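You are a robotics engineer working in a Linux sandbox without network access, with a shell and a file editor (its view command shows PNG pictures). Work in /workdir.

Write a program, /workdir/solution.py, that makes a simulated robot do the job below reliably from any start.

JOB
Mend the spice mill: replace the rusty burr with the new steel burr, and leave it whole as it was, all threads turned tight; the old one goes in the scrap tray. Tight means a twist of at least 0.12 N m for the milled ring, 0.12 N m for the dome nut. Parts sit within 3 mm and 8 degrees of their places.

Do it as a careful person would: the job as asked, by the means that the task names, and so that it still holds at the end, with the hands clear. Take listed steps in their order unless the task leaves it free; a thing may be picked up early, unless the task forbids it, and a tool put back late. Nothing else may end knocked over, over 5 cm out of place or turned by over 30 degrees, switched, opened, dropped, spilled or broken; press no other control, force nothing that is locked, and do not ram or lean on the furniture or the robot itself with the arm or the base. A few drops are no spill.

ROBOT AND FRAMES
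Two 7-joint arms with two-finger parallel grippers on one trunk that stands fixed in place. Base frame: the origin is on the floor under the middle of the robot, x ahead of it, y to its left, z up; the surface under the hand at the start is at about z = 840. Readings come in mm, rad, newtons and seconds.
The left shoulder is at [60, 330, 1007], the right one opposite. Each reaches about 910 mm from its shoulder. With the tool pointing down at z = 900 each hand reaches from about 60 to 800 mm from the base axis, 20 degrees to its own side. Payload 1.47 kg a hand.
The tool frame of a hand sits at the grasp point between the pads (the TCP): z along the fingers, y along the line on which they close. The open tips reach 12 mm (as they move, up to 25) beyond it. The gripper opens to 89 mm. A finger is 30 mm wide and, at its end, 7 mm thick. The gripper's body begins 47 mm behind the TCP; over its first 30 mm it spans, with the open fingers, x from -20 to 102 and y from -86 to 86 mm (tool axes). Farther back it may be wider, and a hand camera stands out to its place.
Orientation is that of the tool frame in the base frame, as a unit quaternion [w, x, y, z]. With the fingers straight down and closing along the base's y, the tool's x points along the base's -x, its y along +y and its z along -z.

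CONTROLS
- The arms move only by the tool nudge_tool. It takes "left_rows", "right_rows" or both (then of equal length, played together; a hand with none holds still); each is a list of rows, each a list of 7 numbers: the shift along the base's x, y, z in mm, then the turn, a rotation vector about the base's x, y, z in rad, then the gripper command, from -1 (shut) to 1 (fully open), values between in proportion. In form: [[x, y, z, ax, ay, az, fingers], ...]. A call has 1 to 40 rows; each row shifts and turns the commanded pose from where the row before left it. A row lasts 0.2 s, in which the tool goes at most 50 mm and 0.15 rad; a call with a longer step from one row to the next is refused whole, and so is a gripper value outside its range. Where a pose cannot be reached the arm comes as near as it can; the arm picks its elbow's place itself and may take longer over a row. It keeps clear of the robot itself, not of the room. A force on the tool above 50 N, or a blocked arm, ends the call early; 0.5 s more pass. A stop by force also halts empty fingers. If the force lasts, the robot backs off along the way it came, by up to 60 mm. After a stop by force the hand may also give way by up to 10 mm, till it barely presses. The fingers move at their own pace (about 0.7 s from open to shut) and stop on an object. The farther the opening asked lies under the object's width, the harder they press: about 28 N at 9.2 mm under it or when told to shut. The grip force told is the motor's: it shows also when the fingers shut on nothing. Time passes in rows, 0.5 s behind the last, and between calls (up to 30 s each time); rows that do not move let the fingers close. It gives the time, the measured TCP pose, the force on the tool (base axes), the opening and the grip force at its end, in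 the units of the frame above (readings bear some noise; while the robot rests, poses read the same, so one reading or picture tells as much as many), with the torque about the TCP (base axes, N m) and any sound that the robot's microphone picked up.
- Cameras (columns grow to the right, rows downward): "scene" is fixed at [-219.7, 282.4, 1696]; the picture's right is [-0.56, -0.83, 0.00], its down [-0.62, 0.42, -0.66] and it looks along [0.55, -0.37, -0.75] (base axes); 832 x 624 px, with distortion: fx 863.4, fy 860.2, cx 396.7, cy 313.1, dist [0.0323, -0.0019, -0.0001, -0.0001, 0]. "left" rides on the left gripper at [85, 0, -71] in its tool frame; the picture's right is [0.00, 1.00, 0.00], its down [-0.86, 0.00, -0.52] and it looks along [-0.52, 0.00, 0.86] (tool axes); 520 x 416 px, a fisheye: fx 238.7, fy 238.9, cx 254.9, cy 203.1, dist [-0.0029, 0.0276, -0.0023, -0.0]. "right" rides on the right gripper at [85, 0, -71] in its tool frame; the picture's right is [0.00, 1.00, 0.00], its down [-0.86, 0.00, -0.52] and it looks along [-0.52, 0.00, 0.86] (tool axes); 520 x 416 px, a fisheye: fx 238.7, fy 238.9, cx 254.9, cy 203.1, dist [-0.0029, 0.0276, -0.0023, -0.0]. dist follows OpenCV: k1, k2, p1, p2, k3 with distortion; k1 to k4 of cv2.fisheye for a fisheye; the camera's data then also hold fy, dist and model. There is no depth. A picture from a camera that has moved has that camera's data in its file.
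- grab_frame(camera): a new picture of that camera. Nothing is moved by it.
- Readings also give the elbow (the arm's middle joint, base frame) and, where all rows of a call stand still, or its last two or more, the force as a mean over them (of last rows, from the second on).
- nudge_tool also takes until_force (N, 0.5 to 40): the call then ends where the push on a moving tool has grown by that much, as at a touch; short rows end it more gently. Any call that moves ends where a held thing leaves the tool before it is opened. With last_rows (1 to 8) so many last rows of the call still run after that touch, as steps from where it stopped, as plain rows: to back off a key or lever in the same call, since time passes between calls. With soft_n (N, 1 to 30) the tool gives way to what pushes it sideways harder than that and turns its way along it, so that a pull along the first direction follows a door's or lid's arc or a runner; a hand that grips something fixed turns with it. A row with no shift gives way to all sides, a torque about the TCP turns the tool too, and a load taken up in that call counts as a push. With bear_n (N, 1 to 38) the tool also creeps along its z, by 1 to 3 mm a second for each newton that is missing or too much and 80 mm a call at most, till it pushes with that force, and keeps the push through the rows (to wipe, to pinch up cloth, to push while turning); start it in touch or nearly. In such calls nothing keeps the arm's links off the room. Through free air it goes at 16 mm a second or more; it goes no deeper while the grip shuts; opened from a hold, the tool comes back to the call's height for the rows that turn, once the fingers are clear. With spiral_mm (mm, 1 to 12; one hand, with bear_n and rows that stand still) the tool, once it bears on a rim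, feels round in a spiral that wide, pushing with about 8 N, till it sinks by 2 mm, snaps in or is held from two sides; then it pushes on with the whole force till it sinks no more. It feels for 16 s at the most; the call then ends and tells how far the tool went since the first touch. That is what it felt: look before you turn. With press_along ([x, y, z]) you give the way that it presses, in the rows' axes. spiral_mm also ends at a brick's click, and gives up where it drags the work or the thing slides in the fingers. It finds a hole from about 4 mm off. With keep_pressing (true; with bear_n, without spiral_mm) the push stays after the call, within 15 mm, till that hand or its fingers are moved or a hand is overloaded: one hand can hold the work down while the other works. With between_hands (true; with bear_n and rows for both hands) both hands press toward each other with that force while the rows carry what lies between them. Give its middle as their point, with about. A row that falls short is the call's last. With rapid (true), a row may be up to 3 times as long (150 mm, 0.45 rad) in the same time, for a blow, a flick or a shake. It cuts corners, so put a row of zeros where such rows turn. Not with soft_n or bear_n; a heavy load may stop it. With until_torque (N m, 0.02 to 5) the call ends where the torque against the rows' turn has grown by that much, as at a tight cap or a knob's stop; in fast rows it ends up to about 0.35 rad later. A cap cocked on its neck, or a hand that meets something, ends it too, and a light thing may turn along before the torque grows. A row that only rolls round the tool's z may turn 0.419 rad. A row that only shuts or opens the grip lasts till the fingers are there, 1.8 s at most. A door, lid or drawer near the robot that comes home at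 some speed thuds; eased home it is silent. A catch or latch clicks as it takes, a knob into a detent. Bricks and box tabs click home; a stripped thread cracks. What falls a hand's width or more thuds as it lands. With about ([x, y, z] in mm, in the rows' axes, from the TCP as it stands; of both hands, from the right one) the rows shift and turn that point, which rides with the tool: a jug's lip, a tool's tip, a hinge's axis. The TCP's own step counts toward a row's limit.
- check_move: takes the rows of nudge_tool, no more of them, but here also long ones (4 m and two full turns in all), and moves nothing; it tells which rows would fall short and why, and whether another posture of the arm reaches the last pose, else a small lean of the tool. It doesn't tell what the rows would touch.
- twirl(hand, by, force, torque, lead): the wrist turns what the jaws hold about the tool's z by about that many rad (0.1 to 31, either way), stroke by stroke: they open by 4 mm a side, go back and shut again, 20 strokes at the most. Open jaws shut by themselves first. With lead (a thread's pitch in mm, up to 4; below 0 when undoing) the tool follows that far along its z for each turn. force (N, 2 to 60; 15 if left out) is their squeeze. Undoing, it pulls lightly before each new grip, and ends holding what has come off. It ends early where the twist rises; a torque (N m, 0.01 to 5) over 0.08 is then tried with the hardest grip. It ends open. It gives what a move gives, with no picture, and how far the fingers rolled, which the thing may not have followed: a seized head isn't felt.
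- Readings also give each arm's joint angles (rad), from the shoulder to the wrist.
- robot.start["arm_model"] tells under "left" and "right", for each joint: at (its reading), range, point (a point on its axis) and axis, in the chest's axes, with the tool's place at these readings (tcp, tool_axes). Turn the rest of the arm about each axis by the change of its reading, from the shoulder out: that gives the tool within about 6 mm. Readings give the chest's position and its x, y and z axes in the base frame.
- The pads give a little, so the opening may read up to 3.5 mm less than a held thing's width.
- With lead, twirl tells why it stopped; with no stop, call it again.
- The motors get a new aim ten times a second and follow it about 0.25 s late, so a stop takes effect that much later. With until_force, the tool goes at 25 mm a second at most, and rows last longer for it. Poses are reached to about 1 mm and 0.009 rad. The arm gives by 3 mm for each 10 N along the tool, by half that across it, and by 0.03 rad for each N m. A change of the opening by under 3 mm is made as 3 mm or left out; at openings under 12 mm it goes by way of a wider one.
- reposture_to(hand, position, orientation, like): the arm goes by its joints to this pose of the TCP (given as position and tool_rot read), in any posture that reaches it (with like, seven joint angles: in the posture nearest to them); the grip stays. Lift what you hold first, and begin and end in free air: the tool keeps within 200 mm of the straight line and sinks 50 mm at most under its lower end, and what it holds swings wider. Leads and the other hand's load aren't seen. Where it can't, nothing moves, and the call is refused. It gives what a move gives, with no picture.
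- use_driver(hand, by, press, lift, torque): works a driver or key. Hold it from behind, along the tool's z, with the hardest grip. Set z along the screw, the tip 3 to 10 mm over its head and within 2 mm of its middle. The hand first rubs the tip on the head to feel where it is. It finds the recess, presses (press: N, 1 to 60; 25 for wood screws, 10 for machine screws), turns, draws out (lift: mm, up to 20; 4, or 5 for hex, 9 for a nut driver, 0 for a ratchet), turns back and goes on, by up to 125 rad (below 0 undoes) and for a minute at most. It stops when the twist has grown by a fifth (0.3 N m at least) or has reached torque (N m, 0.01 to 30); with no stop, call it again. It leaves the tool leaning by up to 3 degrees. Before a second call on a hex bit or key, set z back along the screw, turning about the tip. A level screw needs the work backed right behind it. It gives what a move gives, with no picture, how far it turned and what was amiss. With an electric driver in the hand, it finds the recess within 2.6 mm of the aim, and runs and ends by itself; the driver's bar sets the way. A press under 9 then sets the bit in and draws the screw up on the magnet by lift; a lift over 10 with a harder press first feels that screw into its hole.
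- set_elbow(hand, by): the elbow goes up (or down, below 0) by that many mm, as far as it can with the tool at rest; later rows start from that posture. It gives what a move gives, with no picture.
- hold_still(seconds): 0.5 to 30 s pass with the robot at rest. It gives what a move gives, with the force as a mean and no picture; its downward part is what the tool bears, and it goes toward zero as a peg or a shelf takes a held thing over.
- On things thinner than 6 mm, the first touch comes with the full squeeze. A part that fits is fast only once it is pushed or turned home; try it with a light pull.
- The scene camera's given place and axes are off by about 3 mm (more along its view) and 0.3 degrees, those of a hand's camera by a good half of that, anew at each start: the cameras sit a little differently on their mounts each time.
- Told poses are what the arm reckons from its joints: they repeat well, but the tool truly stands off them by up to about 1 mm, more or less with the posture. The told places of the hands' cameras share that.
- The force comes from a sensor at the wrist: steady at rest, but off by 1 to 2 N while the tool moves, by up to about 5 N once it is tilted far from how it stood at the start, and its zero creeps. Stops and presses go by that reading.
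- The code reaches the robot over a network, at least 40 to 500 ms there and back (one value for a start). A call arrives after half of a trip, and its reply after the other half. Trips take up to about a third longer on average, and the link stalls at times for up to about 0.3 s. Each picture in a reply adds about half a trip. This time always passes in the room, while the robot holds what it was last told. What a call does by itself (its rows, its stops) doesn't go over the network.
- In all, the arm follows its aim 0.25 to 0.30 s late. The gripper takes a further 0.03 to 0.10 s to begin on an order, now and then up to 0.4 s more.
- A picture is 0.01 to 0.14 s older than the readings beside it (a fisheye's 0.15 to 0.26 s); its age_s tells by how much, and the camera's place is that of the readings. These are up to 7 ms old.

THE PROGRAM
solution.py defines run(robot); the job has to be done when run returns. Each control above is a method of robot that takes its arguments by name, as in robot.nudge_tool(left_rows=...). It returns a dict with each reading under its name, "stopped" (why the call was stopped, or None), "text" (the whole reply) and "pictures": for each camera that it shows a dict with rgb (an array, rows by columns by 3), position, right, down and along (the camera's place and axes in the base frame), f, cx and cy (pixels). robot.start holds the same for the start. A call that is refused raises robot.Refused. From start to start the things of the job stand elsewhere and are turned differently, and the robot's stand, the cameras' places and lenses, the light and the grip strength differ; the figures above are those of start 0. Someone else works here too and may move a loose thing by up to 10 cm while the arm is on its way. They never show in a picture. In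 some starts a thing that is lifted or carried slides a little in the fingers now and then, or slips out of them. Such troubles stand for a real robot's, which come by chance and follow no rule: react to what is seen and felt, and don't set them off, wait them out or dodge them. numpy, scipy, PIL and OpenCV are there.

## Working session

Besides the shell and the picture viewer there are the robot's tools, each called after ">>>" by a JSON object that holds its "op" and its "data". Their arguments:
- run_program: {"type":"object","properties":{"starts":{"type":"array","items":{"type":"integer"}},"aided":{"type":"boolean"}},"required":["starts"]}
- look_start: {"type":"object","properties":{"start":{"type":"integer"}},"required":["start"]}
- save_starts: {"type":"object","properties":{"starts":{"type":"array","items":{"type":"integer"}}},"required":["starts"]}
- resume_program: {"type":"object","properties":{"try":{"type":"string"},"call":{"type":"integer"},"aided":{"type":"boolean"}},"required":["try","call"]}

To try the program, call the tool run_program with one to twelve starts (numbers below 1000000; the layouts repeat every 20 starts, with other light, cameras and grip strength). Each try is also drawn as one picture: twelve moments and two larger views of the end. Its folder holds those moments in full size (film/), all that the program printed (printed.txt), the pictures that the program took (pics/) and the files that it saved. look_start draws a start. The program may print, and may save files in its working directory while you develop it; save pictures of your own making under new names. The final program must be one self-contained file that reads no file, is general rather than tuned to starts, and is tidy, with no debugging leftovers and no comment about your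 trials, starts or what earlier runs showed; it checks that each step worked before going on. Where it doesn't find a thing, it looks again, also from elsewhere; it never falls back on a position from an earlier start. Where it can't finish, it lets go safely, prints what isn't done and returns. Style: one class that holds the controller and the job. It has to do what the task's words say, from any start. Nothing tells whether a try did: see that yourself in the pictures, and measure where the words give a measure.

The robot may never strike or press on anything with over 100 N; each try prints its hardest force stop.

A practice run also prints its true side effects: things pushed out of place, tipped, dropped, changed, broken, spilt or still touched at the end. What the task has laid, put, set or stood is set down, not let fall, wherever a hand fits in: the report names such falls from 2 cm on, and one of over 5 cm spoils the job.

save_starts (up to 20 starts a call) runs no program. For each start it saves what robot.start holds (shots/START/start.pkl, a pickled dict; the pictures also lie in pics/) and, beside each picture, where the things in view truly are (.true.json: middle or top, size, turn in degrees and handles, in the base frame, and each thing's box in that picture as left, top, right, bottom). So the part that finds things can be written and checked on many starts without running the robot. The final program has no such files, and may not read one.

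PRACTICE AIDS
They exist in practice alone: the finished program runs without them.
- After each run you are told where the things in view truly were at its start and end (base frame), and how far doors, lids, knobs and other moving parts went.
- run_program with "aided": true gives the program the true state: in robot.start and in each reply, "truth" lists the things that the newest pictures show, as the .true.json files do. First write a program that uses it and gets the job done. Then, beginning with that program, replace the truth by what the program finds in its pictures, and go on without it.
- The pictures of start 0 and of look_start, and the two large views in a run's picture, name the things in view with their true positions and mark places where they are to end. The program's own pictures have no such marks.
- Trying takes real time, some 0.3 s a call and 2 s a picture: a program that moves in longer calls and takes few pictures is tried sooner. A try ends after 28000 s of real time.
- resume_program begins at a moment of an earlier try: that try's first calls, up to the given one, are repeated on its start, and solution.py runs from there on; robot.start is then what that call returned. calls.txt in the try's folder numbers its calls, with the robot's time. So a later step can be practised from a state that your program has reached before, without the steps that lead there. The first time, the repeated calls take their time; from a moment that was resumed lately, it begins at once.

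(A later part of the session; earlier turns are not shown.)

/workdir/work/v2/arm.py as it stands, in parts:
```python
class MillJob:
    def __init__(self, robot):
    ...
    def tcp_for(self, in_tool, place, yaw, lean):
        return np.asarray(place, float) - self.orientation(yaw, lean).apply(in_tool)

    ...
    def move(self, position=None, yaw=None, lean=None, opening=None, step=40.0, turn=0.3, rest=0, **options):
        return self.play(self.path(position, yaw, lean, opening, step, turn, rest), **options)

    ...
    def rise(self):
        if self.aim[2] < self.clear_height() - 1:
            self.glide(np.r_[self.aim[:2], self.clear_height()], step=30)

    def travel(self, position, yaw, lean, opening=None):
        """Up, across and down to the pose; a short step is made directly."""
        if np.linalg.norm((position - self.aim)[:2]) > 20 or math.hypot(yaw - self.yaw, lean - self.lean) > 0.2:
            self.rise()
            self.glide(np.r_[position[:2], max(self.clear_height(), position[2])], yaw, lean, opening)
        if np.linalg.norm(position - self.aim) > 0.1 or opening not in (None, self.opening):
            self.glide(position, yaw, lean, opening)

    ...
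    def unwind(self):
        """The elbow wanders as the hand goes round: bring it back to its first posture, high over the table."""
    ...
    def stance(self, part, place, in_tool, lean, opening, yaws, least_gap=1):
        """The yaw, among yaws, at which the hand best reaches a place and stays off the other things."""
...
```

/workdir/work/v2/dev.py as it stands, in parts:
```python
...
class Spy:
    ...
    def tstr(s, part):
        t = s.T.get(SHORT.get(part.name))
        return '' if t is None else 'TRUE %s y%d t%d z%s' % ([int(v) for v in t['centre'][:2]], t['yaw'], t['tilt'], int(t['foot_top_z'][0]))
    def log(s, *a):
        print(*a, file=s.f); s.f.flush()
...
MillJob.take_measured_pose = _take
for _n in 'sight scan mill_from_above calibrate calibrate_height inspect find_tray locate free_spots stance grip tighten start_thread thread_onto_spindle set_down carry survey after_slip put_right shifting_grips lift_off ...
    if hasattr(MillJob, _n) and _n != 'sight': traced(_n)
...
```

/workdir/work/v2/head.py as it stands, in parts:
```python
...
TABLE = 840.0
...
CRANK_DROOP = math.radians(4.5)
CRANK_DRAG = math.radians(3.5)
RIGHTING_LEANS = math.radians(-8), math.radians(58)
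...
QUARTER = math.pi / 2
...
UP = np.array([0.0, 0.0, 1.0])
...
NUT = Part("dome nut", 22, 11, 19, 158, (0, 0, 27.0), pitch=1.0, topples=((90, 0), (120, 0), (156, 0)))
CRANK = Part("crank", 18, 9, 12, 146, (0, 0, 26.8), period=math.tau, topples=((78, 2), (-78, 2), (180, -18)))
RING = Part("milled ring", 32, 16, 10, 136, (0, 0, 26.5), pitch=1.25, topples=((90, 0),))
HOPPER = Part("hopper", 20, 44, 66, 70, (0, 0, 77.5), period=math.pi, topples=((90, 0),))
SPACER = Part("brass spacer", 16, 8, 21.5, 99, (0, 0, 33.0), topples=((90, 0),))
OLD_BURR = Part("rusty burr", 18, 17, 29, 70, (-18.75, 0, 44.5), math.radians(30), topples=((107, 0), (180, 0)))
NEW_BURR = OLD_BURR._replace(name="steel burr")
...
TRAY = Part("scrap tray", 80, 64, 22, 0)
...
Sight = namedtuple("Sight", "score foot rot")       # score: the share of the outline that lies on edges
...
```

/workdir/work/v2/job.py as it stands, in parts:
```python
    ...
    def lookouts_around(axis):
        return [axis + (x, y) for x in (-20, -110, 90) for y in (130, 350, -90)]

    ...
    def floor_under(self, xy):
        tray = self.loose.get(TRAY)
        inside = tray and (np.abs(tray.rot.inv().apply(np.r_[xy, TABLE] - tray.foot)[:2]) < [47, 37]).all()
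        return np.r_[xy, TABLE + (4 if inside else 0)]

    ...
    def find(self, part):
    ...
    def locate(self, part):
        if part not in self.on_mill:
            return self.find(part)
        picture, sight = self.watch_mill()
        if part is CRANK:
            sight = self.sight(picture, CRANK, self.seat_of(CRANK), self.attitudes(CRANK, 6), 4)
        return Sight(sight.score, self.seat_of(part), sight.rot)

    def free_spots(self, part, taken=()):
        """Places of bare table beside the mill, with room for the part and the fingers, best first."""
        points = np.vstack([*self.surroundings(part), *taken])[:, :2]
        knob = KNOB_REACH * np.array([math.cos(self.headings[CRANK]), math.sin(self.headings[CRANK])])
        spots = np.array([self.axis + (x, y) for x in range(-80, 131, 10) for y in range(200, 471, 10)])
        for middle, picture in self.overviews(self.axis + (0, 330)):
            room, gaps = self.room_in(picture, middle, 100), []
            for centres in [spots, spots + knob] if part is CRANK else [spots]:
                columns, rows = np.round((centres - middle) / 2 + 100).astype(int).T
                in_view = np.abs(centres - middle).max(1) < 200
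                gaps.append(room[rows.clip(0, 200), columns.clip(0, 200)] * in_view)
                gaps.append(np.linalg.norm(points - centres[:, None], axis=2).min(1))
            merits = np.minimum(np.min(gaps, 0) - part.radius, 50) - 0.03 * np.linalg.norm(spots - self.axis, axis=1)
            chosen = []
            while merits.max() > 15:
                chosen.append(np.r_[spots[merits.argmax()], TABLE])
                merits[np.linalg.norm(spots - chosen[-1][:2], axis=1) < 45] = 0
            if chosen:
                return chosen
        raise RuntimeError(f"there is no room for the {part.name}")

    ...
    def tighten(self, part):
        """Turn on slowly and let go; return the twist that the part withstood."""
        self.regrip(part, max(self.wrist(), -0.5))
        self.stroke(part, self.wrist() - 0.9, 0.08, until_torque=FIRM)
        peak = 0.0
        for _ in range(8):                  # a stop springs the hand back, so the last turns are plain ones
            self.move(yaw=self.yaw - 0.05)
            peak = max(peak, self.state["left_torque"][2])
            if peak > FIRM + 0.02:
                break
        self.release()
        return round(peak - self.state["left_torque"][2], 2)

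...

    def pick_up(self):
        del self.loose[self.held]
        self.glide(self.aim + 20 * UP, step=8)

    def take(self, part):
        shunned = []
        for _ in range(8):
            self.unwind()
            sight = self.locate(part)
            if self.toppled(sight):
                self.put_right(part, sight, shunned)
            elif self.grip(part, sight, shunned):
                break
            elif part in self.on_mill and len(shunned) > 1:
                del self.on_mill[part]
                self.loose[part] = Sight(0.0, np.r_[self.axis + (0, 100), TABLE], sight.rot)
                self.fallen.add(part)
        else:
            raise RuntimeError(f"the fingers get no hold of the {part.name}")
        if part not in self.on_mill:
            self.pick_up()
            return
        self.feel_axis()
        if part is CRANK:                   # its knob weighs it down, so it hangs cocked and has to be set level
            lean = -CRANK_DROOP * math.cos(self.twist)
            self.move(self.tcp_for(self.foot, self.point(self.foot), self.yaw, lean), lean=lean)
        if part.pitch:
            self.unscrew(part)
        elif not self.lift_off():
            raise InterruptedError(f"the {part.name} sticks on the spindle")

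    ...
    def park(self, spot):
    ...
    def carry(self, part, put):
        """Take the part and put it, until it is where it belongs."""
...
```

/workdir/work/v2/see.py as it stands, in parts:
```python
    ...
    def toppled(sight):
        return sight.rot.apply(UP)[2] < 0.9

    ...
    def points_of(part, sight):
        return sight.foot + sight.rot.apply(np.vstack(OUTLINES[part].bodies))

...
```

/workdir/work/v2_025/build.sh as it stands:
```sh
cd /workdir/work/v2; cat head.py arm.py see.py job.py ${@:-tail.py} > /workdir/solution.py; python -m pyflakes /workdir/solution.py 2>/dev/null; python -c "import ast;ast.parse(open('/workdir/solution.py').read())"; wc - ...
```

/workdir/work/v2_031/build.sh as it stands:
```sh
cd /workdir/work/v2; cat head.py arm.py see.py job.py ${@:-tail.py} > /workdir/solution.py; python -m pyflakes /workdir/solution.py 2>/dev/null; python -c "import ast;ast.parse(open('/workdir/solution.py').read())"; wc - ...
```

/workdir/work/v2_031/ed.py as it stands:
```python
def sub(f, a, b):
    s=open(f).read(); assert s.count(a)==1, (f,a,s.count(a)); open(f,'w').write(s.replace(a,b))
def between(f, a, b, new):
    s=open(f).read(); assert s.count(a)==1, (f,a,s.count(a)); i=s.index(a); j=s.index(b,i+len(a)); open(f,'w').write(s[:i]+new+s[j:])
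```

View /workdir/work/o.png

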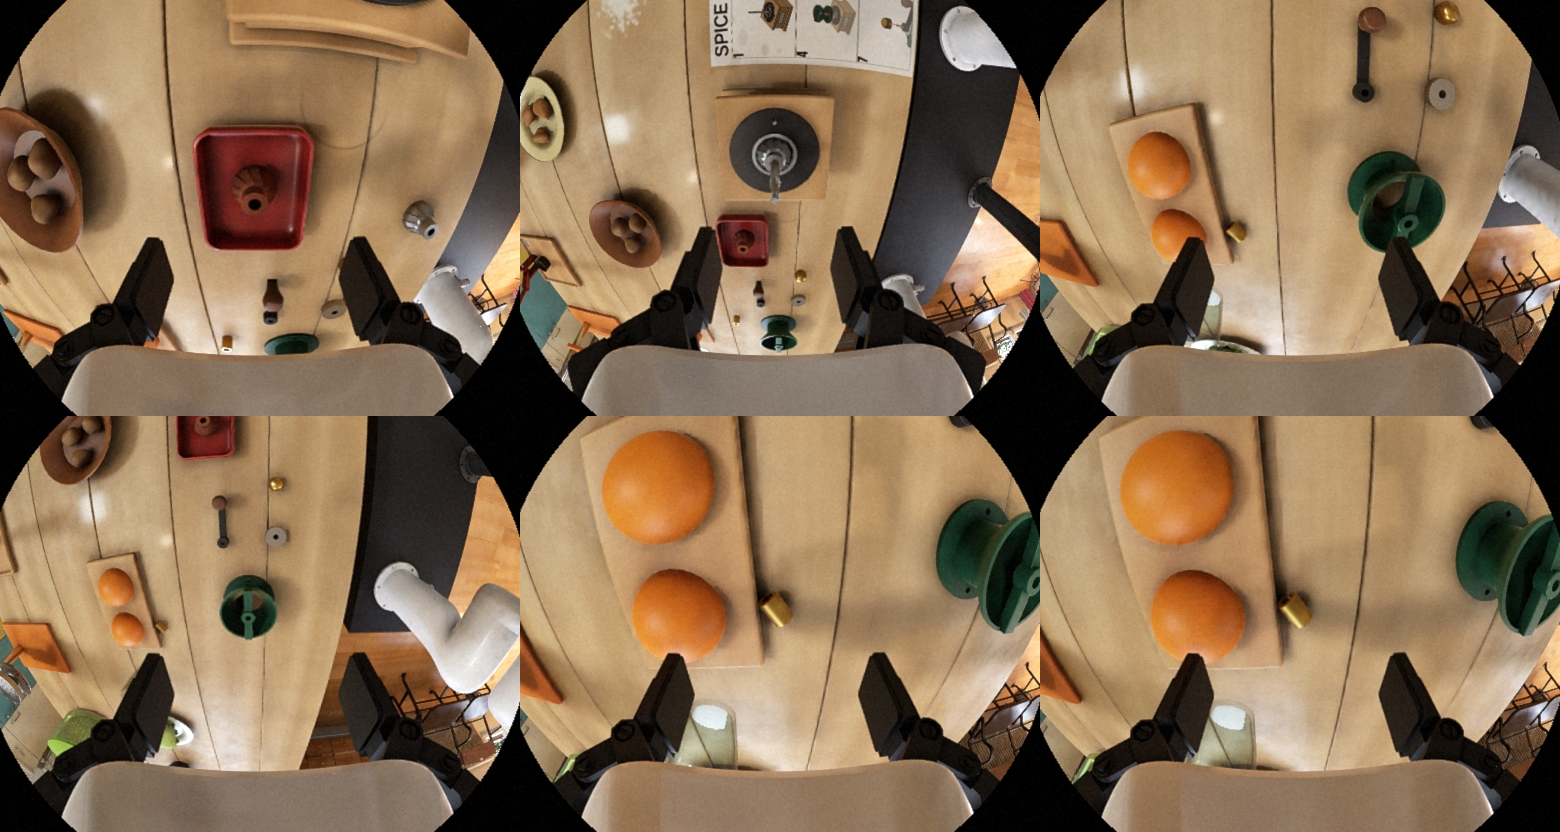

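```bash
cd /workdir/work/v2; cat > e.py <<'E'
from ed import *
sub('head.py','CRANK_DRAG = math.radians(3.5)','CRANK_DRAG = math.radians(2.5)')
sub('job.py','''            merits = np.minimum(np.min(gaps, 0) - part.radius, 50) - 0.03 * np.linalg.norm(spots - self.axis, axis=1)
            chosen = []
            while merits.max() > 15:
                chosen.append(np.r_[spots[merits.argmax()], TABLE])
                merits[np.linalg.norm(spots - chosen[-1][:2], axis=1) < 45] = 0
''','''            clearances, chosen = np.minimum(np.min(gaps, 0) - part.radius, 50), []
            while clearances.max() > 24:
                merits = np.where(clearances > 24, clearances - np.abs(spots - self.axis - 20) @ [0.2, 0.03], -np.inf)
                chosen.append(np.r_[spots[merits.argmax()], TABLE])
                clearances[np.linalg.norm(spots - chosen[-1][:2], axis=1) < 45] = 0
''')
sub('job.py','''    def pick_up(self):''','''    def rake(self, part, sight):
        """Lay the shut fingertips on a part that may lie against something, and draw it toward open table."""
        points, tips = self.points_of(part, sight), (0, 0, 25)
        top = points[points[:, 2] > points[:, 2].max() - 1].mean(0)
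        goals = [self.loose[TRAY].foot] if self.floor_under(top[:2])[2] > TABLE else self.free_spots(part)
        way = min(((goal - top) * [1, 1, 0] for goal in goals), key=np.linalg.norm)
        way *= 35 / max(np.linalg.norm(way), 35)
        yaw = (math.atan2(way[1], way[0]) - 0.7) % math.pi + 0.7
        if all(self.stance(part, place, tips, 0, 0, [yaw]) for place in (top, top + way)):
            self.fallen.add(part)
            tcp = self.tcp_for(tips, top, yaw, 0)
            self.travel(tcp + 45 * UP, yaw, 0, 0)
            if self.move(tcp - 4 * UP, step=3, until_force=3) and self.aim[2] < tcp[2] + 3:
                self.move(self.aim + way, step=5, bear_n=3)
            self.rise()

    def pick_up(self):''')
sub('job.py','''        for _ in range(8):
            self.unwind()
            sight = self.locate(part)
            if self.toppled(sight):
''','''        for attempt in range(14):
            self.unwind()
            sight = self.locate(part)
            if attempt % 3 == 2 and len(shunned) > 1 and part not in self.on_mill:
                self.rake(part, sight)
            elif self.toppled(sight):
''')
sub('dev.py',"put_right shifting_grips","put_right rake shifting_grips")
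E
python e.py; cat > h3.py <<'E'

def setup(robot):
    spy = Spy(robot); job = MillJob.__new__(MillJob)
    st = dict(robot.start); st.setdefault('arm_model', {'left': {'point': [[60, 330, 0]]}}); spy.start = st; job.__init__(spy)
    job.axis = job.axis_seen = np.array([420., -129.]); job.camera_shift = np.array([-1., 0, 0]); job.on_mill = {NEW_BURR: 0.}
    job.headings = {HOPPER: QUARTER, CRANK: -QUARTER}
    for p, x, y, h in ((NUT, 370, 130, 0), (OLD_BURR, 469, 38, 0), (TRAY, 470, 40, 90), (RING, 369, 211, 0), (CRANK, 450, 220, -89), (HOPPER, 410, 321, 90), (SPACER, 579, 375, 0)):
        job.loose[p] = Sight(1, np.array([x, y, TABLE]), Rotation.from_euler('z', h, degrees=True))
    job.fallen.add(SPACER)
    job.posture = [1.185, -0.398, -0.457, 1.682, -0.176, 1.813, -2.426]; job.lookouts = job.lookouts_around(job.axis)
    job.deadline = job.state['clock'] + 600
    return spy, job

def run(robot):
    spy, job = setup(robot)
    try:
        job.carry(SPACER, lambda: print('took', spy.tstr(SPACER), end=' ') or job.park(job.free_spots(SPACER)[0]))
        print('END', spy.tstr(SPACER))
        for part in (NUT, RING, CRANK):
            s = job.find(part); print(part.name, spy.tstr(part), end=' -> '); job.rake(part, s); s = job.find(part); print(spy.tstr(part))
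    except Exception as e:
        print('FAIL', repr(e), spy.tstr(SPACER), end=''); spy.log(traceback.format_exc())
E
sh build.sh dev.py h3.py; awk 'length>120{print FILENAME": "FNR}' head.py arm.py see.py job.py
```

```text
1161 /workdir/solution.py
```

>>> {"op": "resume_program", "data": {"try": "044_start69", "call": 287, "aided": true}}

```text
start 69: the program ran to its end; ended at 854 s after 248 calls; force stops 0; side effects: none; picture: runs/045_start69/film.png
truly, at the start (base frame, mm): new steel burr middle [306.0, 70.0, 854.0], turned 19.0 degrees; brass spacer middle [420.0, -130.0, 950.0], turned -90.0 degrees; mill hopper middle [420.0, -130.0, 943.0], turned -90.0 degrees; mill crank middle [420.0, -162.0, 1002.0], turned -90.0 degrees; milled ring middle [420.0, -130.0, 981.0], turned -90.0 degrees; dome nut middle [420.0, -130.0, 1007.0], turned -90.0 degrees; rusty burr middle [420.0, -130.0, 924.0], turned -90.0 degrees; scrap top [470.0, 40.0, 844.0], turned -90.0 degrees; spice mill base middle [420.0, -130.0, 923.0], turned -90.0 degrees; spice mill leaflet middle [366.0, -410.0, 840.0], turned -90.0 degrees; scrap tray middle [470.0, 40.0, 851.0], turned -90.0 degrees
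truly, at the end (base frame, mm): new steel burr middle [420.0, -129.0, 924.0], turned 19.0 degrees; brass spacer middle [520.0, 191.0, 851.0], turned -175.0 degrees; mill hopper middle [410.0, 321.0, 873.0], turned -90.0 degrees; mill crank middle [428.0, 212.0, 856.0], turned -90.0 degrees; milled ring middle [354.0, 182.0, 845.0], turned -60.0 degrees; dome nut middle [370.0, 101.0, 850.0], turned -51.0 degrees; rusty burr middle [469.0, 38.0, 858.0], turned -90.0 degrees; scrap top [470.0, 40.0, 844.0], turned -90.0 degrees; scrap tray middle [470.0, 40.0, 851.0], turned -90.0 degrees; orange half middle [650.0, 285.0, 871.0], turned 90.0 degrees; fruit board middle [650.0, 330.0, 847.0], turned 94.0 degrees; orange half middle [650.0, 375.0, 871.0], turned 90.0 degrees; walnut middle [680.0, 54.0, 857.0], turned 86.0 degrees; walnut middle [652.0, 2.0, 857.0], turned -166.0 degrees; nut bowl middle [680.0, 20.0, 859.0], turned 90.0 degrees; walnut middle [695.0, 12.0, 859.0], turned -31.0 degrees
took TRUE [514, 284] y-175 t0 z860 END TRUE [520, 191] y-175 t0 z840
dome nut TRUE [370, 130] y-51 t0 z840 -> TRUE [370, 101] y-51 t0 z840
milled ring TRUE [369, 211] y-60 t0 z840 -> TRUE [354, 182] y-60 t0 z840
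crank TRUE [450, 188] y-89 t0 z840 -> resync 243; TRUE [428, 212] y-90 t0 z840
```

```bash
cd /workdir/runs/045_start69; grep -E "## (put_right|rake|inspect brass|grip|free_spots brass)|put_right<take|rake<take" log.txt | cut -c1-175 | head -60
```

```text
   ## inspect brass spacer [579. 375.] False -> S(0.66 [585.5 364.9 848. ] h-144.8 t88) axis [ 420. -129.] TRUE [579, 375] y35 t90 z837 
   ## free_spots brass spacer -> [[510. 271. 840.] [530. 141. 840.] [520. 321. 840.] [370.  71. 840.]] axis [ 420. -129.] TRUE [579, 375] y35 t90 z837 
23 546.6 put_right<take p 574.4 381.3 879.8 F 0.2 -0.8 0.3 tz -0.01 w 28.3 q -0.13 1.92 stopped in row 9: FORCE
24 547.7 put_right<take p 574.3 381.3 879.8 F 0.3 -0.8 0.0 tz -0.01 w 28.3 q -0.13 1.92 
   ## put_right brass spacer S(0.66 [585.5 364.9 848. ] h-144.8 t88) [5.33] -> None axis [ 420. -129.] TRUE [579, 375] y35 t90 z837 
   ## inspect brass spacer [579.3 373.7] False -> S(0.64 [572.6 382.4 848.6] h36.8 t92) axis [ 420. -129.] TRUE [579, 375] y35 t90 z837 
   ## free_spots brass spacer -> [[510. 281. 840.] [530. 141. 840.] [370.  71. 840.] [520. 331. 840.]] axis [ 420. -129.] TRUE [579, 375] y35 t90 z837 
48 585.2 put_right<take p 584.3 367.3 881.6 F -0.3 -0.7 0.5 tz -0.01 w 27.6 q -0.1 -0.86 stopped in row 9: FORCE
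49 586.3 put_right<take p 583.5 367.1 882.0 F 0.0 -0.7 0.3 tz -0.02 w 27.6 q -0.1 -0.87 
   ## put_right brass spacer S(0.64 [572.6 382.4 848.6] h36.8 t92) [5.33 2.21] -> None axis [ 420. -129.] TRUE [579, 375] y35 t90 z837 
   ## inspect brass spacer [579.1 373.7] False -> S(0.65 [572.9 382.6 848.8] h36.0 t92) axis [ 420. -129.] TRUE [579, 375] y35 t90 z837 
   ## free_spots brass spacer -> [[510. 281. 840.] [530. 141. 840.] [520. 331. 840.] [370.  71. 840.]] axis [ 420. -129.] TRUE [579, 375] y35 t90 z837 
71 619.5 rake<take p 577.5 377.3 880.9 F 0.5 -0.5 0.2 tz -0.02 w 0.0 q -0.2 0.61 stopped in row 17: FORCE
72 621.6 rake<take p 550.0 354.1 880.7 F -0.6 0.3 2.1 tz -0.01 w 0.0 q -0.18 0.65 
   ## rake brass spacer S(0.65 [572.9 382.6 848.8] h36.0 t92) -> None axis [ 420. -129.] TRUE [562, 359] y-145 t90 z837 
   ## inspect brass spacer [579.2 373.9] False -> S(0.73 [568.9 349.7 848. ] h-144.8 t90) axis [ 420. -129.] TRUE [562, 359] y-145 t90 z837 
   ## free_spots brass spacer -> [[510. 271. 840.] [530. 141. 840.] [370.  71. 840.] [510. 321. 840.]] axis [ 420. -129.] TRUE [562, 359] y-145 t90 z837 
98 658.0 put_right<take p 563.2 358.8 871.7 F 0.0 -0.5 0.2 tz -0.01 w 34.0 q 0.49 -1.5 stopped in row 10: FORCE
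99 659.1 put_right<take p 563.2 358.9 871.7 F -0.2 -0.7 0.1 tz -0.02 w 34.0 q 0.49 -1.5 
   ## put_right brass spacer S(0.73 [568.9 349.7 848. ] h-144.8 t90) [5.33 2.21 1.83] -> None axis [ 420. -129.] TRUE [562, 359] y-145 t90 z837 
   ## inspect brass spacer [562.7 358.4] False -> S(0.72 [556.6 367.  848.3] h36.0 t91) axis [ 420. -129.] TRUE [562, 359] y-145 t90 z837 
   ## free_spots brass spacer -> [[510. 281. 840.] [530. 141. 840.] [370.  71. 840.] [410. 181. 840.]] axis [ 420. -129.] TRUE [562, 359] y-145 t90 z837 
119 682.8 put_right<take p 567.3 352.6 870.0 F -0.1 -0.1 0.0 tz -0.01 w 28.1 q 0.43 -0.99 stopped in row 10: FORCE
   ## put_right brass spacer S(0.72 [556.6 367.  848.3] h36.0 t91) [] -> None axis [ 420. -129.] TRUE [513, 284] y-175 t0 z840 
   ## inspect brass spacer [510.3 280.3] False -> S(0.77 [514.  283.6 840. ] h0.0 t0) axis [ 420. -129.] TRUE [513, 284] y-175 t0 z840 
   ## grip brass spacer S(0.77 [514.  283.6 840. ] h0.0 t0) [1.57] -> True axis [ 420. -129.] TRUE [514, 285] y-175 t0 z840 
   ## free_spots brass spacer -> [[520. 191. 840.] [510. 261. 840.] [530. 141. 840.] [520. 311. 840.]] axis [ 420. -129.] TRUE [420, 202] y-175 t0 z1024 
   ## rake dome nut S(0.69 [370.9 129.2 840. ] h0.0 t0) -> None axis [ 420. -129.] TRUE [370, 101] y-51 t0 z840 
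   ## rake milled ring S(0.67 [368.9 210.3 840. ] h0.0 t0) -> None axis [ 420. -129.] TRUE [354, 182] y-60 t0 z840 
   ## rake crank S(0.85 [449.4 219.1 840. ] h-88.7 t0) -> None axis [ 420. -129.] TRUE [428, 212] y-90 t0 z840 
```

```bash
cd /workdir/work/v2; cat > e.py <<'E'
from ed import *
sub('job.py','''    def rake(self, part, sight):''','''    def rake(self, part, sight, shunned):''')
sub('job.py','''                self.move(self.aim + way, step=5, bear_n=3)
''','''                self.move(self.aim + way, step=5, bear_n=3)
                shunned.clear()
''')
sub('job.py','''                self.rake(part, sight)
''','''                self.rake(part, sight, shunned)
''')
sub('job.py','''    def take(self, part):
        shunned = []
''','''    def take(self, part):
        """Get the part into the hand, off the table or off the spindle."""
        shunned = []                        # the yaws of grips that failed
''')
E
python e.py; sh build.sh; awk 'length>120{print FILENAME": "FNR}' /workdir/solution.py; cp /workdir/solution.py /workdir/work/solution_046.py; tail -3 /workdir/solution.py
```

```text
1072 /workdir/solution.py

def run(robot):
    MillJob(robot).run()
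```

>>> {"op": "run_program", "data": {"starts": [90,91,92,93,94,95,96,97,98,99]}}

```text
start 90: the program ran to its end; ended at 907 s after 474 calls; force stops 0; side effects: none; picture: runs/046_start90/film.png
truly, at the start (base frame, mm): new steel burr middle [331.0, 52.0, 854.0], turned 102.0 degrees; brass spacer middle [420.0, -80.0, 950.0], turned -90.0 degrees; mill hopper middle [420.0, -80.0, 943.0], turned -90.0 degrees; mill crank middle [420.0, -112.0, 1002.0], turned -90.0 degrees; milled ring middle [420.0, -80.0, 981.0], turned -90.0 degrees; dome nut middle [420.0, -80.0, 1007.0], turned -90.0 degrees; rusty burr middle [420.0, -80.0, 924.0], turned -90.0 degrees; scrap top [470.0, 90.0, 844.0], turned -90.0 degrees; scrap tray middle [470.0, 90.0, 851.0], turned -90.0 degrees; spice mill base middle [420.0, -80.0, 923.0], turned -90.0 degrees; spice mill leaflet middle [370.0, -375.0, 840.0], turned -90.0 degrees; walnut middle [652.0, 52.0, 857.0], turned -166.0 degrees; blue rag middle [617.0, -458.0, 841.0], its own corners [[730.0, -547.0, 841.0], [708.0, -351.0, 841.0], [511.0, -372.0, 841.0], [533.0, -568.0, 841.0]], 100% lying open; walnut middle [680.0, 104.0, 857.0], turned 86.0 degrees; nut bowl middle [680.0, 70.0, 859.0], turned 90.0 degrees; walnut middle [695.0, 62.0, 859.0], turned -31.0 degrees
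truly, at the end (base frame, mm): new steel burr middle [421.0, -80.0, 924.0], turned 102.0 degrees; brass spacer middle [420.0, -80.0, 950.0], turned -90.0 degrees; mill hopper middle [421.0, -80.0, 943.0], turned -90.0 degrees; mill crank middle [418.0, -112.0, 1002.0], turned -94.0 degrees; milled ring middle [420.0, -80.0, 981.0], turned 138.0 degrees; dome nut middle [420.0, -80.0, 1007.0], turned 143.0 degrees; rusty burr middle [470.0, 90.0, 858.0], turned -85.0 degrees; scrap top [470.0, 90.0, 844.0], turned -90.0 degrees; spice mill base middle [420.0, -80.0, 923.0], turned -90.0 degrees; scrap tray middle [470.0, 90.0, 851.0], turned -90.0 degrees; walnut middle [652.0, 52.0, 857.0], turned -166.0 degrees; nut bowl middle [680.0, 70.0, 859.0], turned 90.0 degrees; walnut middle [680.0, 104.0, 857.0], turned 86.0 degrees; walnut middle [695.0, 62.0, 859.0], turned -31.0 degrees; spice mill leaflet middle [370.0, -375.0, 840.0], turned -90.0 degrees
The milled ring withstands a twist of 0.28 N m.
The dome nut withstands a twist of 0.17 N m.
The mill is whole again with the steel burr; the rusty burr is in the scrap tray.

start 91: the program ran to its end; ended at 1006 s after 455 calls; force stops 0; side effects: none; picture: runs/046_start91/film.png
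truly, at the start (base frame, mm): new steel burr middle [310.0, 32.0, 854.0], turned -99.0 degrees; brass spacer middle [370.0, -80.0, 950.0], turned -90.0 degrees; mill hopper middle [370.0, -80.0, 943.0], turned -90.0 degrees; mill crank middle [370.0, -113.0, 1002.0], turned -90.0 degrees; milled ring middle [370.0, -80.0, 981.0], turned -90.0 degrees; dome nut middle [370.0, -80.0, 1007.0], turned -90.0 degrees; rusty burr middle [370.0, -80.0, 924.0], turned -90.0 degrees; scrap top [420.0, 90.0, 844.0], turned -90.0 degrees; scrap tray middle [420.0, 90.0, 851.0], turned -90.0 degrees; spice mill base middle [370.0, -80.0, 923.0], turned -90.0 degrees; walnut middle [602.0, 52.0, 857.0], turned -166.0 degrees; walnut middle [630.0, 103.0, 857.0], turned 86.0 degrees; nut bowl middle [630.0, 70.0, 859.0], turned 90.0 degrees; walnut middle [645.0, 61.0, 859.0], turned -31.0 degrees; orange half middle [600.0, 335.0, 871.0], turned 90.0 degrees; spice mill leaflet middle [319.0, -372.0, 840.0], turned -92.0 degrees
truly, at the end (base frame, mm): new steel burr middle [371.0, -80.0, 924.0], turned -100.0 degrees; brass spacer middle [370.0, -80.0, 950.0], turned -90.0 degrees; mill hopper middle [370.0, -80.0, 943.0], turned -90.0 degrees; mill crank middle [371.0, -112.0, 1002.0], turned -88.0 degrees; milled ring middle [370.0, -80.0, 981.0], turned 155.0 degrees; dome nut middle [370.0, -80.0, 1007.0], turned 149.0 degrees; rusty burr middle [419.0, 89.0, 858.0], turned -90.0 degrees; scrap top [420.0, 90.0, 844.0], turned -90.0 degrees; spice mill base middle [370.0, -80.0, 923.0], turned -90.0 degrees; scrap tray middle [420.0, 90.0, 851.0], turned -90.0 degrees; walnut middle [602.0, 52.0, 857.0], turned -166.0 degrees; nut bowl middle [630.0, 70.0, 859.0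], turned 90.0 degrees; walnut middle [630.0, 103.0, 857.0], turned 86.0 degrees; walnut middle [645.0, 61.0, 859.0], turned -31.0 degrees; spice mill leaflet middle [319.0, -372.0, 840.0], turned -92.0 degrees
The milled ring withstands a twist of 0.24 N m.
The dome nut withstands a twist of 0.18 N m.
The mill is whole again with the steel burr; the rusty burr is in the scrap tray.

start 92: the program ran to its end; ended at 890 s after 489 calls; force stops 0; side effects: none; picture: runs/046_start92/film.png
truly, at the start (base frame, mm): new steel burr middle [265.0, -54.0, 854.0], turned 180.0 degrees; brass spacer middle [370.0, -80.0, 950.0], turned -90.0 degrees; mill hopper middle [370.0, -80.0, 943.0], turned -90.0 degrees; mill crank middle [370.0, -112.0, 1002.0], turned -90.0 degrees; milled ring middle [370.0, -80.0, 981.0], turned -90.0 degrees; dome nut middle [370.0, -80.0, 1007.0], turned -90.0 degrees; rusty burr middle [370.0, -80.0, 924.0], turned -90.0 degrees; scrap top [420.0, 90.0, 844.0], turned -90.0 degrees; spice mill base middle [370.0, -80.0, 923.0], turned -90.0 degrees; scrap tray middle [420.0, 90.0, 851.0], turned -90.0 degrees; spice mill leaflet middle [318.0, -377.0, 840.0], turned -89.0 degrees
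truly, at the end (base frame, mm): new steel burr middle [370.0, -79.0, 924.0], turned 87.0 degrees; brass spacer middle [370.0, -80.0, 950.0], turned -90.0 degrees; mill hopper middle [370.0, -80.0, 943.0], turned -90.0 degrees; mill crank middle [372.0, -112.0, 1002.0], turned -87.0 degrees; milled ring middle [370.0, -80.0, 981.0], turned 146.0 degrees; dome nut middle [370.0, -80.0, 1007.0], turned 147.0 degrees; rusty burr middle [420.0, 90.0, 858.0], turned -90.0 degrees; scrap top [420.0, 90.0, 844.0], turned -90.0 degrees; spice mill base middle [370.0, -80.0, 923.0], turned -90.0 degrees; scrap tray middle [420.0, 90.0, 851.0], turned -90.0 degrees; walnut middle [602.0, 52.0, 857.0], turned -166.0 degrees; nut bowl middle [630.0, 70.0, 859.0], turned 90.0 degrees; walnut middle [630.0, 104.0, 857.0], turned 86.0 degrees; walnut middle [645.0, 62.0, 859.0], turned -31.0 degrees; spice mill leaflet middle [318.0, -377.0, 840.0], turned -89.0 degrees
Taking it again, as the milled ring slipped out of the fingers.
The milled ring withstands a twist of 0.25 N m.
The dome nut withstands a twist of 0.17 N m.
The mill is whole again with the steel burr; the rusty burr is in the scrap tray.

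start 93: the program ran to its end; ended at 921 s after 448 calls; force stops 0; side effects: none; picture: runs/046_start93/film.png
truly, at the start (base frame, mm): new steel burr middle [291.0, 219.0, 854.0], turned -46.0 degrees; brass spacer middle [370.0, -30.0, 950.0], turned -90.0 degrees; mill hopper middle [370.0, -30.0, 943.0], turned -90.0 degrees; mill crank middle [370.0, -62.0, 1002.0], turned -90.0 degrees; milled ring middle [370.0, -30.0, 981.0], turned -90.0 degrees; dome nut middle [370.0, -30.0, 1007.0], turned -90.0 degrees; rusty burr middle [370.0, -30.0, 924.0], turned -90.0 degrees; scrap top [420.0, 140.0, 844.0], turned -90.0 degrees; scrap tray middle [420.0, 140.0, 851.0], turned -90.0 degrees; spice mill base middle [370.0, -30.0, 923.0], turned -90.0 degrees; orange half middle [600.0, 385.0, 871.0], turned 90.0 degrees; walnut middle [602.0, 102.0, 857.0], turned -166.0 degrees; walnut middle [630.0, 154.0, 857.0], turned 86.0 degrees; nut bowl middle [630.0, 120.0, 859.0], turned 90.0 degrees; fruit board middle [600.0, 430.0, 847.0], turned 94.0 degrees; walnut middle [645.0, 112.0, 859.0], turned -31.0 degrees
truly, at the end (base frame, mm): new steel burr middle [371.0, -30.0, 924.0], turned -46.0 degrees; brass spacer middle [370.0, -30.0, 950.0], turned -89.0 degrees; mill hopper middle [371.0, -30.0, 943.0], turned -90.0 degrees; mill crank middle [372.0, -62.0, 1002.0], turned -88.0 degrees; milled ring middle [370.0, -30.0, 981.0], turned 175.0 degrees; dome nut middle [370.0, -30.0, 1007.0], turned 172.0 degrees; rusty burr middle [420.0, 140.0, 858.0], turned -90.0 degrees; scrap top [420.0, 140.0, 844.0], turned -90.0 degrees; spice mill base middle [370.0, -30.0, 923.0], turned -90.0 degrees; scrap tray middle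 [420.0, 140.0, 851.0], turned -90.0 degrees; walnut middle [602.0, 102.0, 857.0], turned -166.0 degrees; nut bowl middle [630.0, 120.0, 859.0], turned 90.0 degrees; walnut middle [630.0, 154.0, 857.0], turned 86.0 degrees; walnut middle [645.0, 112.0, 859.0], turned -31.0 degrees
The milled ring withstands a twist of 0.26 N m.
The dome nut withstands a twist of 0.19 N m.
The mill is whole again with the steel burr; the rusty burr is in the scrap tray.

start 94: the program ran to its end; ended at 1193 s after 553 calls; force stops 0; side effects: none; picture: runs/046_start94/film.png
truly, at the start (base frame, mm): new steel burr middle [282.0, 71.0, 854.0], turned -115.0 degrees; brass spacer middle [370.0, -180.0, 950.0], turned -90.0 degrees; mill hopper middle [370.0, -180.0, 943.0], turned -90.0 degrees; mill crank middle [370.0, -212.0, 1002.0], turned -90.0 degrees; milled ring middle [370.0, -180.0, 981.0], turned -90.0 degrees; dome nut middle [370.0, -180.0, 1007.0], turned -90.0 degrees; rusty burr middle [370.0, -180.0, 924.0], turned -90.0 degrees; scrap top [420.0, -10.0, 844.0], turned -90.0 degrees; spice mill base middle [370.0, -180.0, 923.0], turned -90.0 degrees; scrap tray middle [420.0, -10.0, 851.0], turned -90.0 degrees
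truly, at the end (base frame, mm): new steel burr middle [370.0, -180.0, 924.0], turned -115.0 degrees; brass spacer middle [370.0, -180.0, 950.0], turned -18.0 degrees; mill hopper middle [371.0, -180.0, 943.0], turned -90.0 degrees; mill crank middle [372.0, -212.0, 1002.0], turned -88.0 degrees; milled ring middle [370.0, -180.0, 981.0], turned 71.0 degrees; dome nut middle [370.0, -180.0, 1007.0], turned 92.0 degrees; rusty burr middle [419.0, -15.0, 858.0], turned -90.0 degrees; scrap top [420.0, -12.0, 844.0], turned -89.0 degrees; spice mill base middle [370.0, -180.0, 923.0], turned -90.0 degrees; scrap tray middle [420.0, -12.0, 851.0], turned -89.0 degrees; walnut middle [602.0, -48.0, 857.0], turned -166.0 degrees; nut bowl middle [630.0, -30.0, 859.0], turned 90.0 degrees; walnut middle [630.0, 4.0, 857.0], turned 86.0 degrees; spice mill leaflet middle [320.0, -475.0, 840.0], turned -90.0 degrees; walnut middle [645.0, -38.0, 859.0], turned -31.0 degrees
Taking it again, as the milled ring slipped out of the fingers.
Taking it again, as the brass spacer slipped out of the fingers.
The milled ring withstands a twist of 0.28 N m.
The dome nut withstands a twist of 0.18 N m.
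The mill is whole again with the steel burr; the rusty burr is in the scrap tray.

start 95: the program ran to its end; ended at 829 s after 448 calls; force stops 0; side effects: none; picture: runs/046_start95/film.png
truly, at the start (base frame, mm): new steel burr middle [315.0, 139.0, 854.0], turned 39.0 degrees; brass spacer middle [370.0, -130.0, 950.0], turned -90.0 degrees; mill hopper middle [370.0, -130.0, 943.0], turned -90.0 degrees; mill crank middle [370.0, -162.0, 1002.0], turned -90.0 degrees; milled ring middle [370.0, -130.0, 981.0], turned -90.0 degrees; dome nut middle [370.0, -130.0, 1007.0], turned -90.0 degrees; rusty burr middle [370.0, -130.0, 924.0], turned -90.0 degrees; scrap top [420.0, 40.0, 844.0], turned -90.0 degrees; spice mill base middle [370.0, -130.0, 923.0], turned -90.0 degrees; scrap tray middle [420.0, 40.0, 851.0], turned -90.0 degrees; spice mill leaflet middle [320.0, -425.0, 840.0], turned -90.0 degrees; walnut middle [602.0, 2.0, 857.0], turned -166.0 degrees; walnut middle [630.0, 54.0, 857.0], turned 86.0 degrees; nut bowl middle [630.0, 20.0, 859.0], turned 90.0 degrees; walnut middle [645.0, 12.0, 859.0], turned -31.0 degrees
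truly, at the end (base frame, mm): new steel burr middle [370.0, -131.0, 924.0], turned 38.0 degrees; brass spacer middle [370.0, -130.0, 950.0], turned -90.0 degrees; mill hopper middle [370.0, -130.0, 943.0], turned -90.0 degrees; mill crank middle [371.0, -163.0, 1002.0], turned -89.0 degrees; milled ring middle [370.0, -130.0, 981.0], turned 117.0 degrees; dome nut middle [370.0, -130.0, 1007.0], turned 120.0 degrees; rusty burr middle [418.0, 39.0, 858.0], turned -90.0 degrees; scrap top [420.0, 40.0, 844.0], turned -90.0 degrees; spice mill base middle [370.0, -130.0, 923.0], turned -90.0 degrees; scrap tray middle [420.0, 40.0, 851.0], turned -90.0 degrees; walnut middle [602.0, 2.0, 857.0], turned -166.0 degrees; nut bowl middle [630.0, 20.0, 859.0], turned 90.0 degrees; walnut middle [630.0, 54.0, 857.0], turned 86.0 degrees; walnut middle [645.0, 12.0, 859.0], turned -31.0 degrees; spice mill leaflet middle [320.0, -425.0, 840.0], turned -90.0 degrees
The milled ring withstands a twist of 0.23 N m.
The dome nut withstands a twist of 0.18 N m.
The mill is whole again with the steel burr; the rusty burr is in the scrap tray.

start 96: the program ran to its end; ended at 850 s after 450 calls; force stops 0; side effects: none; picture: runs/046_start96/film.png
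truly, at the start (base frame, mm): new steel burr middle [389.0, -198.0, 855.0], turned -144.0 degrees; brass spacer middle [370.0, -80.0, 950.0], turned -90.0 degrees; mill hopper middle [370.0, -80.0, 943.0], turned -90.0 degrees; mill crank middle [370.0, -112.0, 1002.0], turned -90.0 degrees; milled ring middle [370.0, -80.0, 981.0], turned -90.0 degrees; dome nut middle [370.0, -80.0, 1007.0], turned -90.0 degrees; rusty burr middle [370.0, -80.0, 924.0], turned -90.0 degrees; scrap top [420.0, 90.0, 844.0], turned -90.0 degrees; scrap tray middle [420.0, 90.0, 851.0], turned -90.0 degrees; spice mill base middle [370.0, -80.0, 923.0], turned -90.0 degrees; spice mill leaflet middle [320.0, -375.0, 840.0], turned -90.0 degrees; walnut middle [602.0, 52.0, 857.0], turned -166.0 degrees; walnut middle [630.0, 104.0, 857.0], turned 86.0 degrees; nut bowl middle [630.0, 70.0, 859.0], turned 90.0 degrees; walnut middle [645.0, 62.0, 859.0], turned -31.0 degrees
truly, at the end (base frame, mm): new steel burr middle [370.0, -80.0, 924.0], turned 125.0 degrees; brass spacer middle [370.0, -80.0, 950.0], turned -90.0 degrees; mill hopper middle [370.0, -80.0, 943.0], turned -90.0 degrees; mill crank middle [370.0, -112.0, 1002.0], turned -90.0 degrees; milled ring middle [370.0, -80.0, 981.0], turned 152.0 degrees; dome nut middle [370.0, -80.0, 1007.0], turned 145.0 degrees; rusty burr middle [418.0, 89.0, 858.0], turned -90.0 degrees; scrap top [420.0, 90.0, 844.0], turned -90.0 degrees; spice mill base middle [370.0, -80.0, 923.0], turned -90.0 degrees; scrap tray middle [420.0, 90.0, 851.0], turned -90.0 degrees; walnut middle [602.0, 52.0, 857.0], turned -166.0 degrees; nut bowl middle [630.0, 70.0, 859.0], turned 90.0 degrees; walnut middle [630.0, 104.0, 857.0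], turned 86.0 degrees; walnut middle [645.0, 62.0, 859.0], turned -31.0 degrees; spice mill leaflet middle [320.0, -375.0, 840.0], turned -90.0 degrees
The milled ring withstands a twist of 0.31 N m.
The dome nut withstands a twist of 0.18 N m.
The mill is whole again with the steel burr; the rusty burr is in the scrap tray.

start 97: the program ran to its end; ended at 894 s after 453 calls; force stops 0; side effects: none; picture: runs/046_start97/film.png
truly, at the start (base frame, mm): new steel burr middle [323.0, -187.0, 855.0], turned 69.0 degrees; brass spacer middle [370.0, -80.0, 950.0], turned -90.0 degrees; mill hopper middle [370.0, -80.0, 943.0], turned -90.0 degrees; mill crank middle [370.0, -112.0, 1002.0], turned -90.0 degrees; milled ring middle [370.0, -80.0, 981.0], turned -90.0 degrees; dome nut middle [370.0, -80.0, 1007.0], turned -90.0 degrees; rusty burr middle [370.0, -80.0, 924.0], turned -90.0 degrees; scrap top [390.0, 63.0, 844.0], turned -86.0 degrees; spice mill base middle [370.0, -80.0, 923.0], turned -90.0 degrees; scrap tray middle [390.0, 63.0, 851.0], turned -86.0 degrees; spice mill leaflet middle [320.0, -375.0, 840.0], turned -90.0 degrees; walnut middle [602.0, 52.0, 857.0], turned -166.0 degrees; nut bowl middle [630.0, 70.0, 859.0], turned 90.0 degrees
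truly, at the end (base frame, mm): new steel burr middle [370.0, -80.0, 924.0], turned -18.0 degrees; brass spacer middle [370.0, -80.0, 950.0], turned -90.0 degrees; mill hopper middle [370.0, -80.0, 943.0], turned -90.0 degrees; mill crank middle [371.0, -112.0, 1002.0], turned -90.0 degrees; milled ring middle [370.0, -80.0, 981.0], turned 151.0 degrees; dome nut middle [370.0, -80.0, 1007.0], turned 86.0 degrees; rusty burr middle [391.0, 62.0, 858.0], turned -90.0 degrees; scrap top [390.0, 63.0, 844.0], turned -86.0 degrees; spice mill base middle [370.0, -80.0, 923.0], turned -90.0 degrees; scrap tray middle [390.0, 63.0, 851.0], turned -86.0 degrees; walnut middle [602.0, 52.0, 857.0], turned -166.0 degrees; nut bowl middle [630.0, 70.0, 859.0], turned 90.0 degrees; walnut middle [630.0, 104.0, 857.0], turned 86.0 degrees; walnut middle [645.0, 62.0, 859.0], turned -31.0 degrees; spice mill leaflet middle [320.0, -375.0, 840.0], turned -90.0 degrees
The milled ring withstands a twist of 0.19 N m.
The dome nut withstands a twist of 0.18 N m.
The mill is whole again with the steel burr; the rusty burr is in the scrap tray.

start 98: the program ran to its end; ended at 1035 s after 472 calls; force stops 0; side effects: none; picture: runs/046_start98/film.png
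truly, at the start (base frame, mm): new steel burr middle [347.0, 45.0, 854.0], turned 140.0 degrees; brass spacer middle [470.0, 20.0, 950.0], turned -90.0 degrees; mill hopper middle [470.0, 20.0, 943.0], turned -90.0 degrees; mill crank middle [470.0, -12.0, 1002.0], turned -90.0 degrees; milled ring middle [470.0, 20.0, 981.0], turned -90.0 degrees; dome nut middle [470.0, 20.0, 1007.0], turned -90.0 degrees; rusty burr middle [470.0, 20.0, 924.0], turned -90.0 degrees; scrap top [446.0, 238.0, 844.0], turned 4.0 degrees; scrap tray middle [446.0, 238.0, 851.0], turned 4.0 degrees; spice mill base middle [470.0, 20.0, 923.0], turned -90.0 degrees; spice mill leaflet middle [420.0, -275.0, 840.0], turned -90.0 degrees
truly, at the end (base frame, mm): new steel burr middle [470.0, 19.0, 924.0], turned 123.0 degrees; brass spacer middle [470.0, 19.0, 950.0], turned -91.0 degrees; mill hopper middle [470.0, 20.0, 943.0], turned -89.0 degrees; mill crank middle [471.0, -12.0, 1002.0], turned -88.0 degrees; milled ring middle [470.0, 20.0, 981.0], turned -171.0 degrees; dome nut middle [470.0, 20.0, 1007.0], turned -178.0 degrees; rusty burr middle [446.0, 237.0, 858.0], turned -90.0 degrees; scrap top [446.0, 238.0, 844.0], turned 4.0 degrees; spice mill base middle [470.0, 20.0, 923.0], turned -90.0 degrees; scrap tray middle [446.0, 238.0, 851.0], turned 4.0 degrees; walnut middle [702.0, 152.0, 857.0], turned -166.0 degrees; nut bowl middle [730.0, 170.0, 859.0], turned 90.0 degrees; walnut middle [730.0, 204.0, 857.0], turned 86.0 degrees; walnut middle [745.0, 162.0, 859.0], turned -31.0 degrees
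Taking it again, as the steel burr slipped out of the fingers.
The milled ring withstands a twist of 0.26 N m.
The dome nut withstands a twist of 0.21 N m.
The mill is whole again with the steel burr; the rusty burr is in the scrap tray.

start 99: the program ran to its end; ended at 940 s after 471 calls; force stops 0; side effects: none; picture: runs/046_start99/film.png
truly, at the start (base frame, mm): new steel burr middle [316.0, -61.0, 854.0], turned -125.0 degrees; brass spacer middle [370.0, -180.0, 950.0], turned -90.0 degrees; mill hopper middle [370.0, -180.0, 943.0], turned -90.0 degrees; mill crank middle [370.0, -213.0, 1002.0], turned -90.0 degrees; milled ring middle [370.0, -180.0, 981.0], turned -90.0 degrees; dome nut middle [370.0, -180.0, 1007.0], turned -90.0 degrees; rusty burr middle [370.0, -180.0, 924.0], turned -90.0 degrees; scrap top [420.0, -10.0, 844.0], turned -90.0 degrees; scrap tray middle [420.0, -10.0, 851.0], turned -90.0 degrees; spice mill base middle [370.0, -180.0, 923.0], turned -90.0 degrees; walnut middle [602.0, -48.0, 857.0], turned -166.0 degrees; walnut middle [630.0, 3.0, 857.0], turned 86.0 degrees; nut bowl middle [630.0, -30.0, 859.0], turned 90.0 degrees; walnut middle [645.0, -39.0, 859.0], turned -31.0 degrees; spice mill leaflet middle [313.0, -470.0, 840.0], turned -89.0 degrees; orange half middle [600.0, 235.0, 871.0], turned 90.0 degrees
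truly, at the end (base frame, mm): new steel burr middle [370.0, -181.0, 924.0], turned -124.0 degrees; brass spacer middle [370.0, -181.0, 950.0], turned -165.0 degrees; mill hopper middle [370.0, -181.0, 943.0], turned -90.0 degrees; mill crank middle [370.0, -213.0, 1002.0], turned -91.0 degrees; milled ring middle [370.0, -181.0, 981.0], turned 67.0 degrees; dome nut middle [370.0, -181.0, 1007.0], turned 70.0 degrees; rusty burr middle [420.0, -11.0, 858.0], turned -90.0 degrees; scrap top [420.0, -10.0, 844.0], turned -90.0 degrees; spice mill base middle [370.0, -181.0, 923.0], turned -90.0 degrees; scrap tray middle [420.0, -10.0, 851.0], turned -90.0 degrees; walnut middle [602.0, -48.0, 857.0], turned -166.0 degrees; nut bowl middle [630.0, -30.0, 859.0], turned 90.0 degrees; walnut middle [630.0, 3.0, 857.0], turned 86.0 degrees; spice mill leaflet middle [313.0, -470.0, 840.0], turned -89.0 degrees; walnut middle [645.0, -39.0, 859.0], turned -31.0 degrees
The milled ring withstands a twist of 0.29 N m.
The dome nut withstands a twist of 0.19 N m.
The mill is whole again with the steel burr; the rusty burr is in the scrap tray.
```

```bash
cmp /workdir/solution.py /workdir/work/solution_046.py && cmp /workdir/solution.py /workdir/runs/046_start99/solution.py && echo same; grep -nE "open\(|truth|Spy|import " /workdir/solution.py
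```

```text
same
6:import contextlib
7:import itertools
8:import math
9:from collections import namedtuple
11:import cv2
12:import numpy as np
13:from scipy.spatial.transform import Rotation
```

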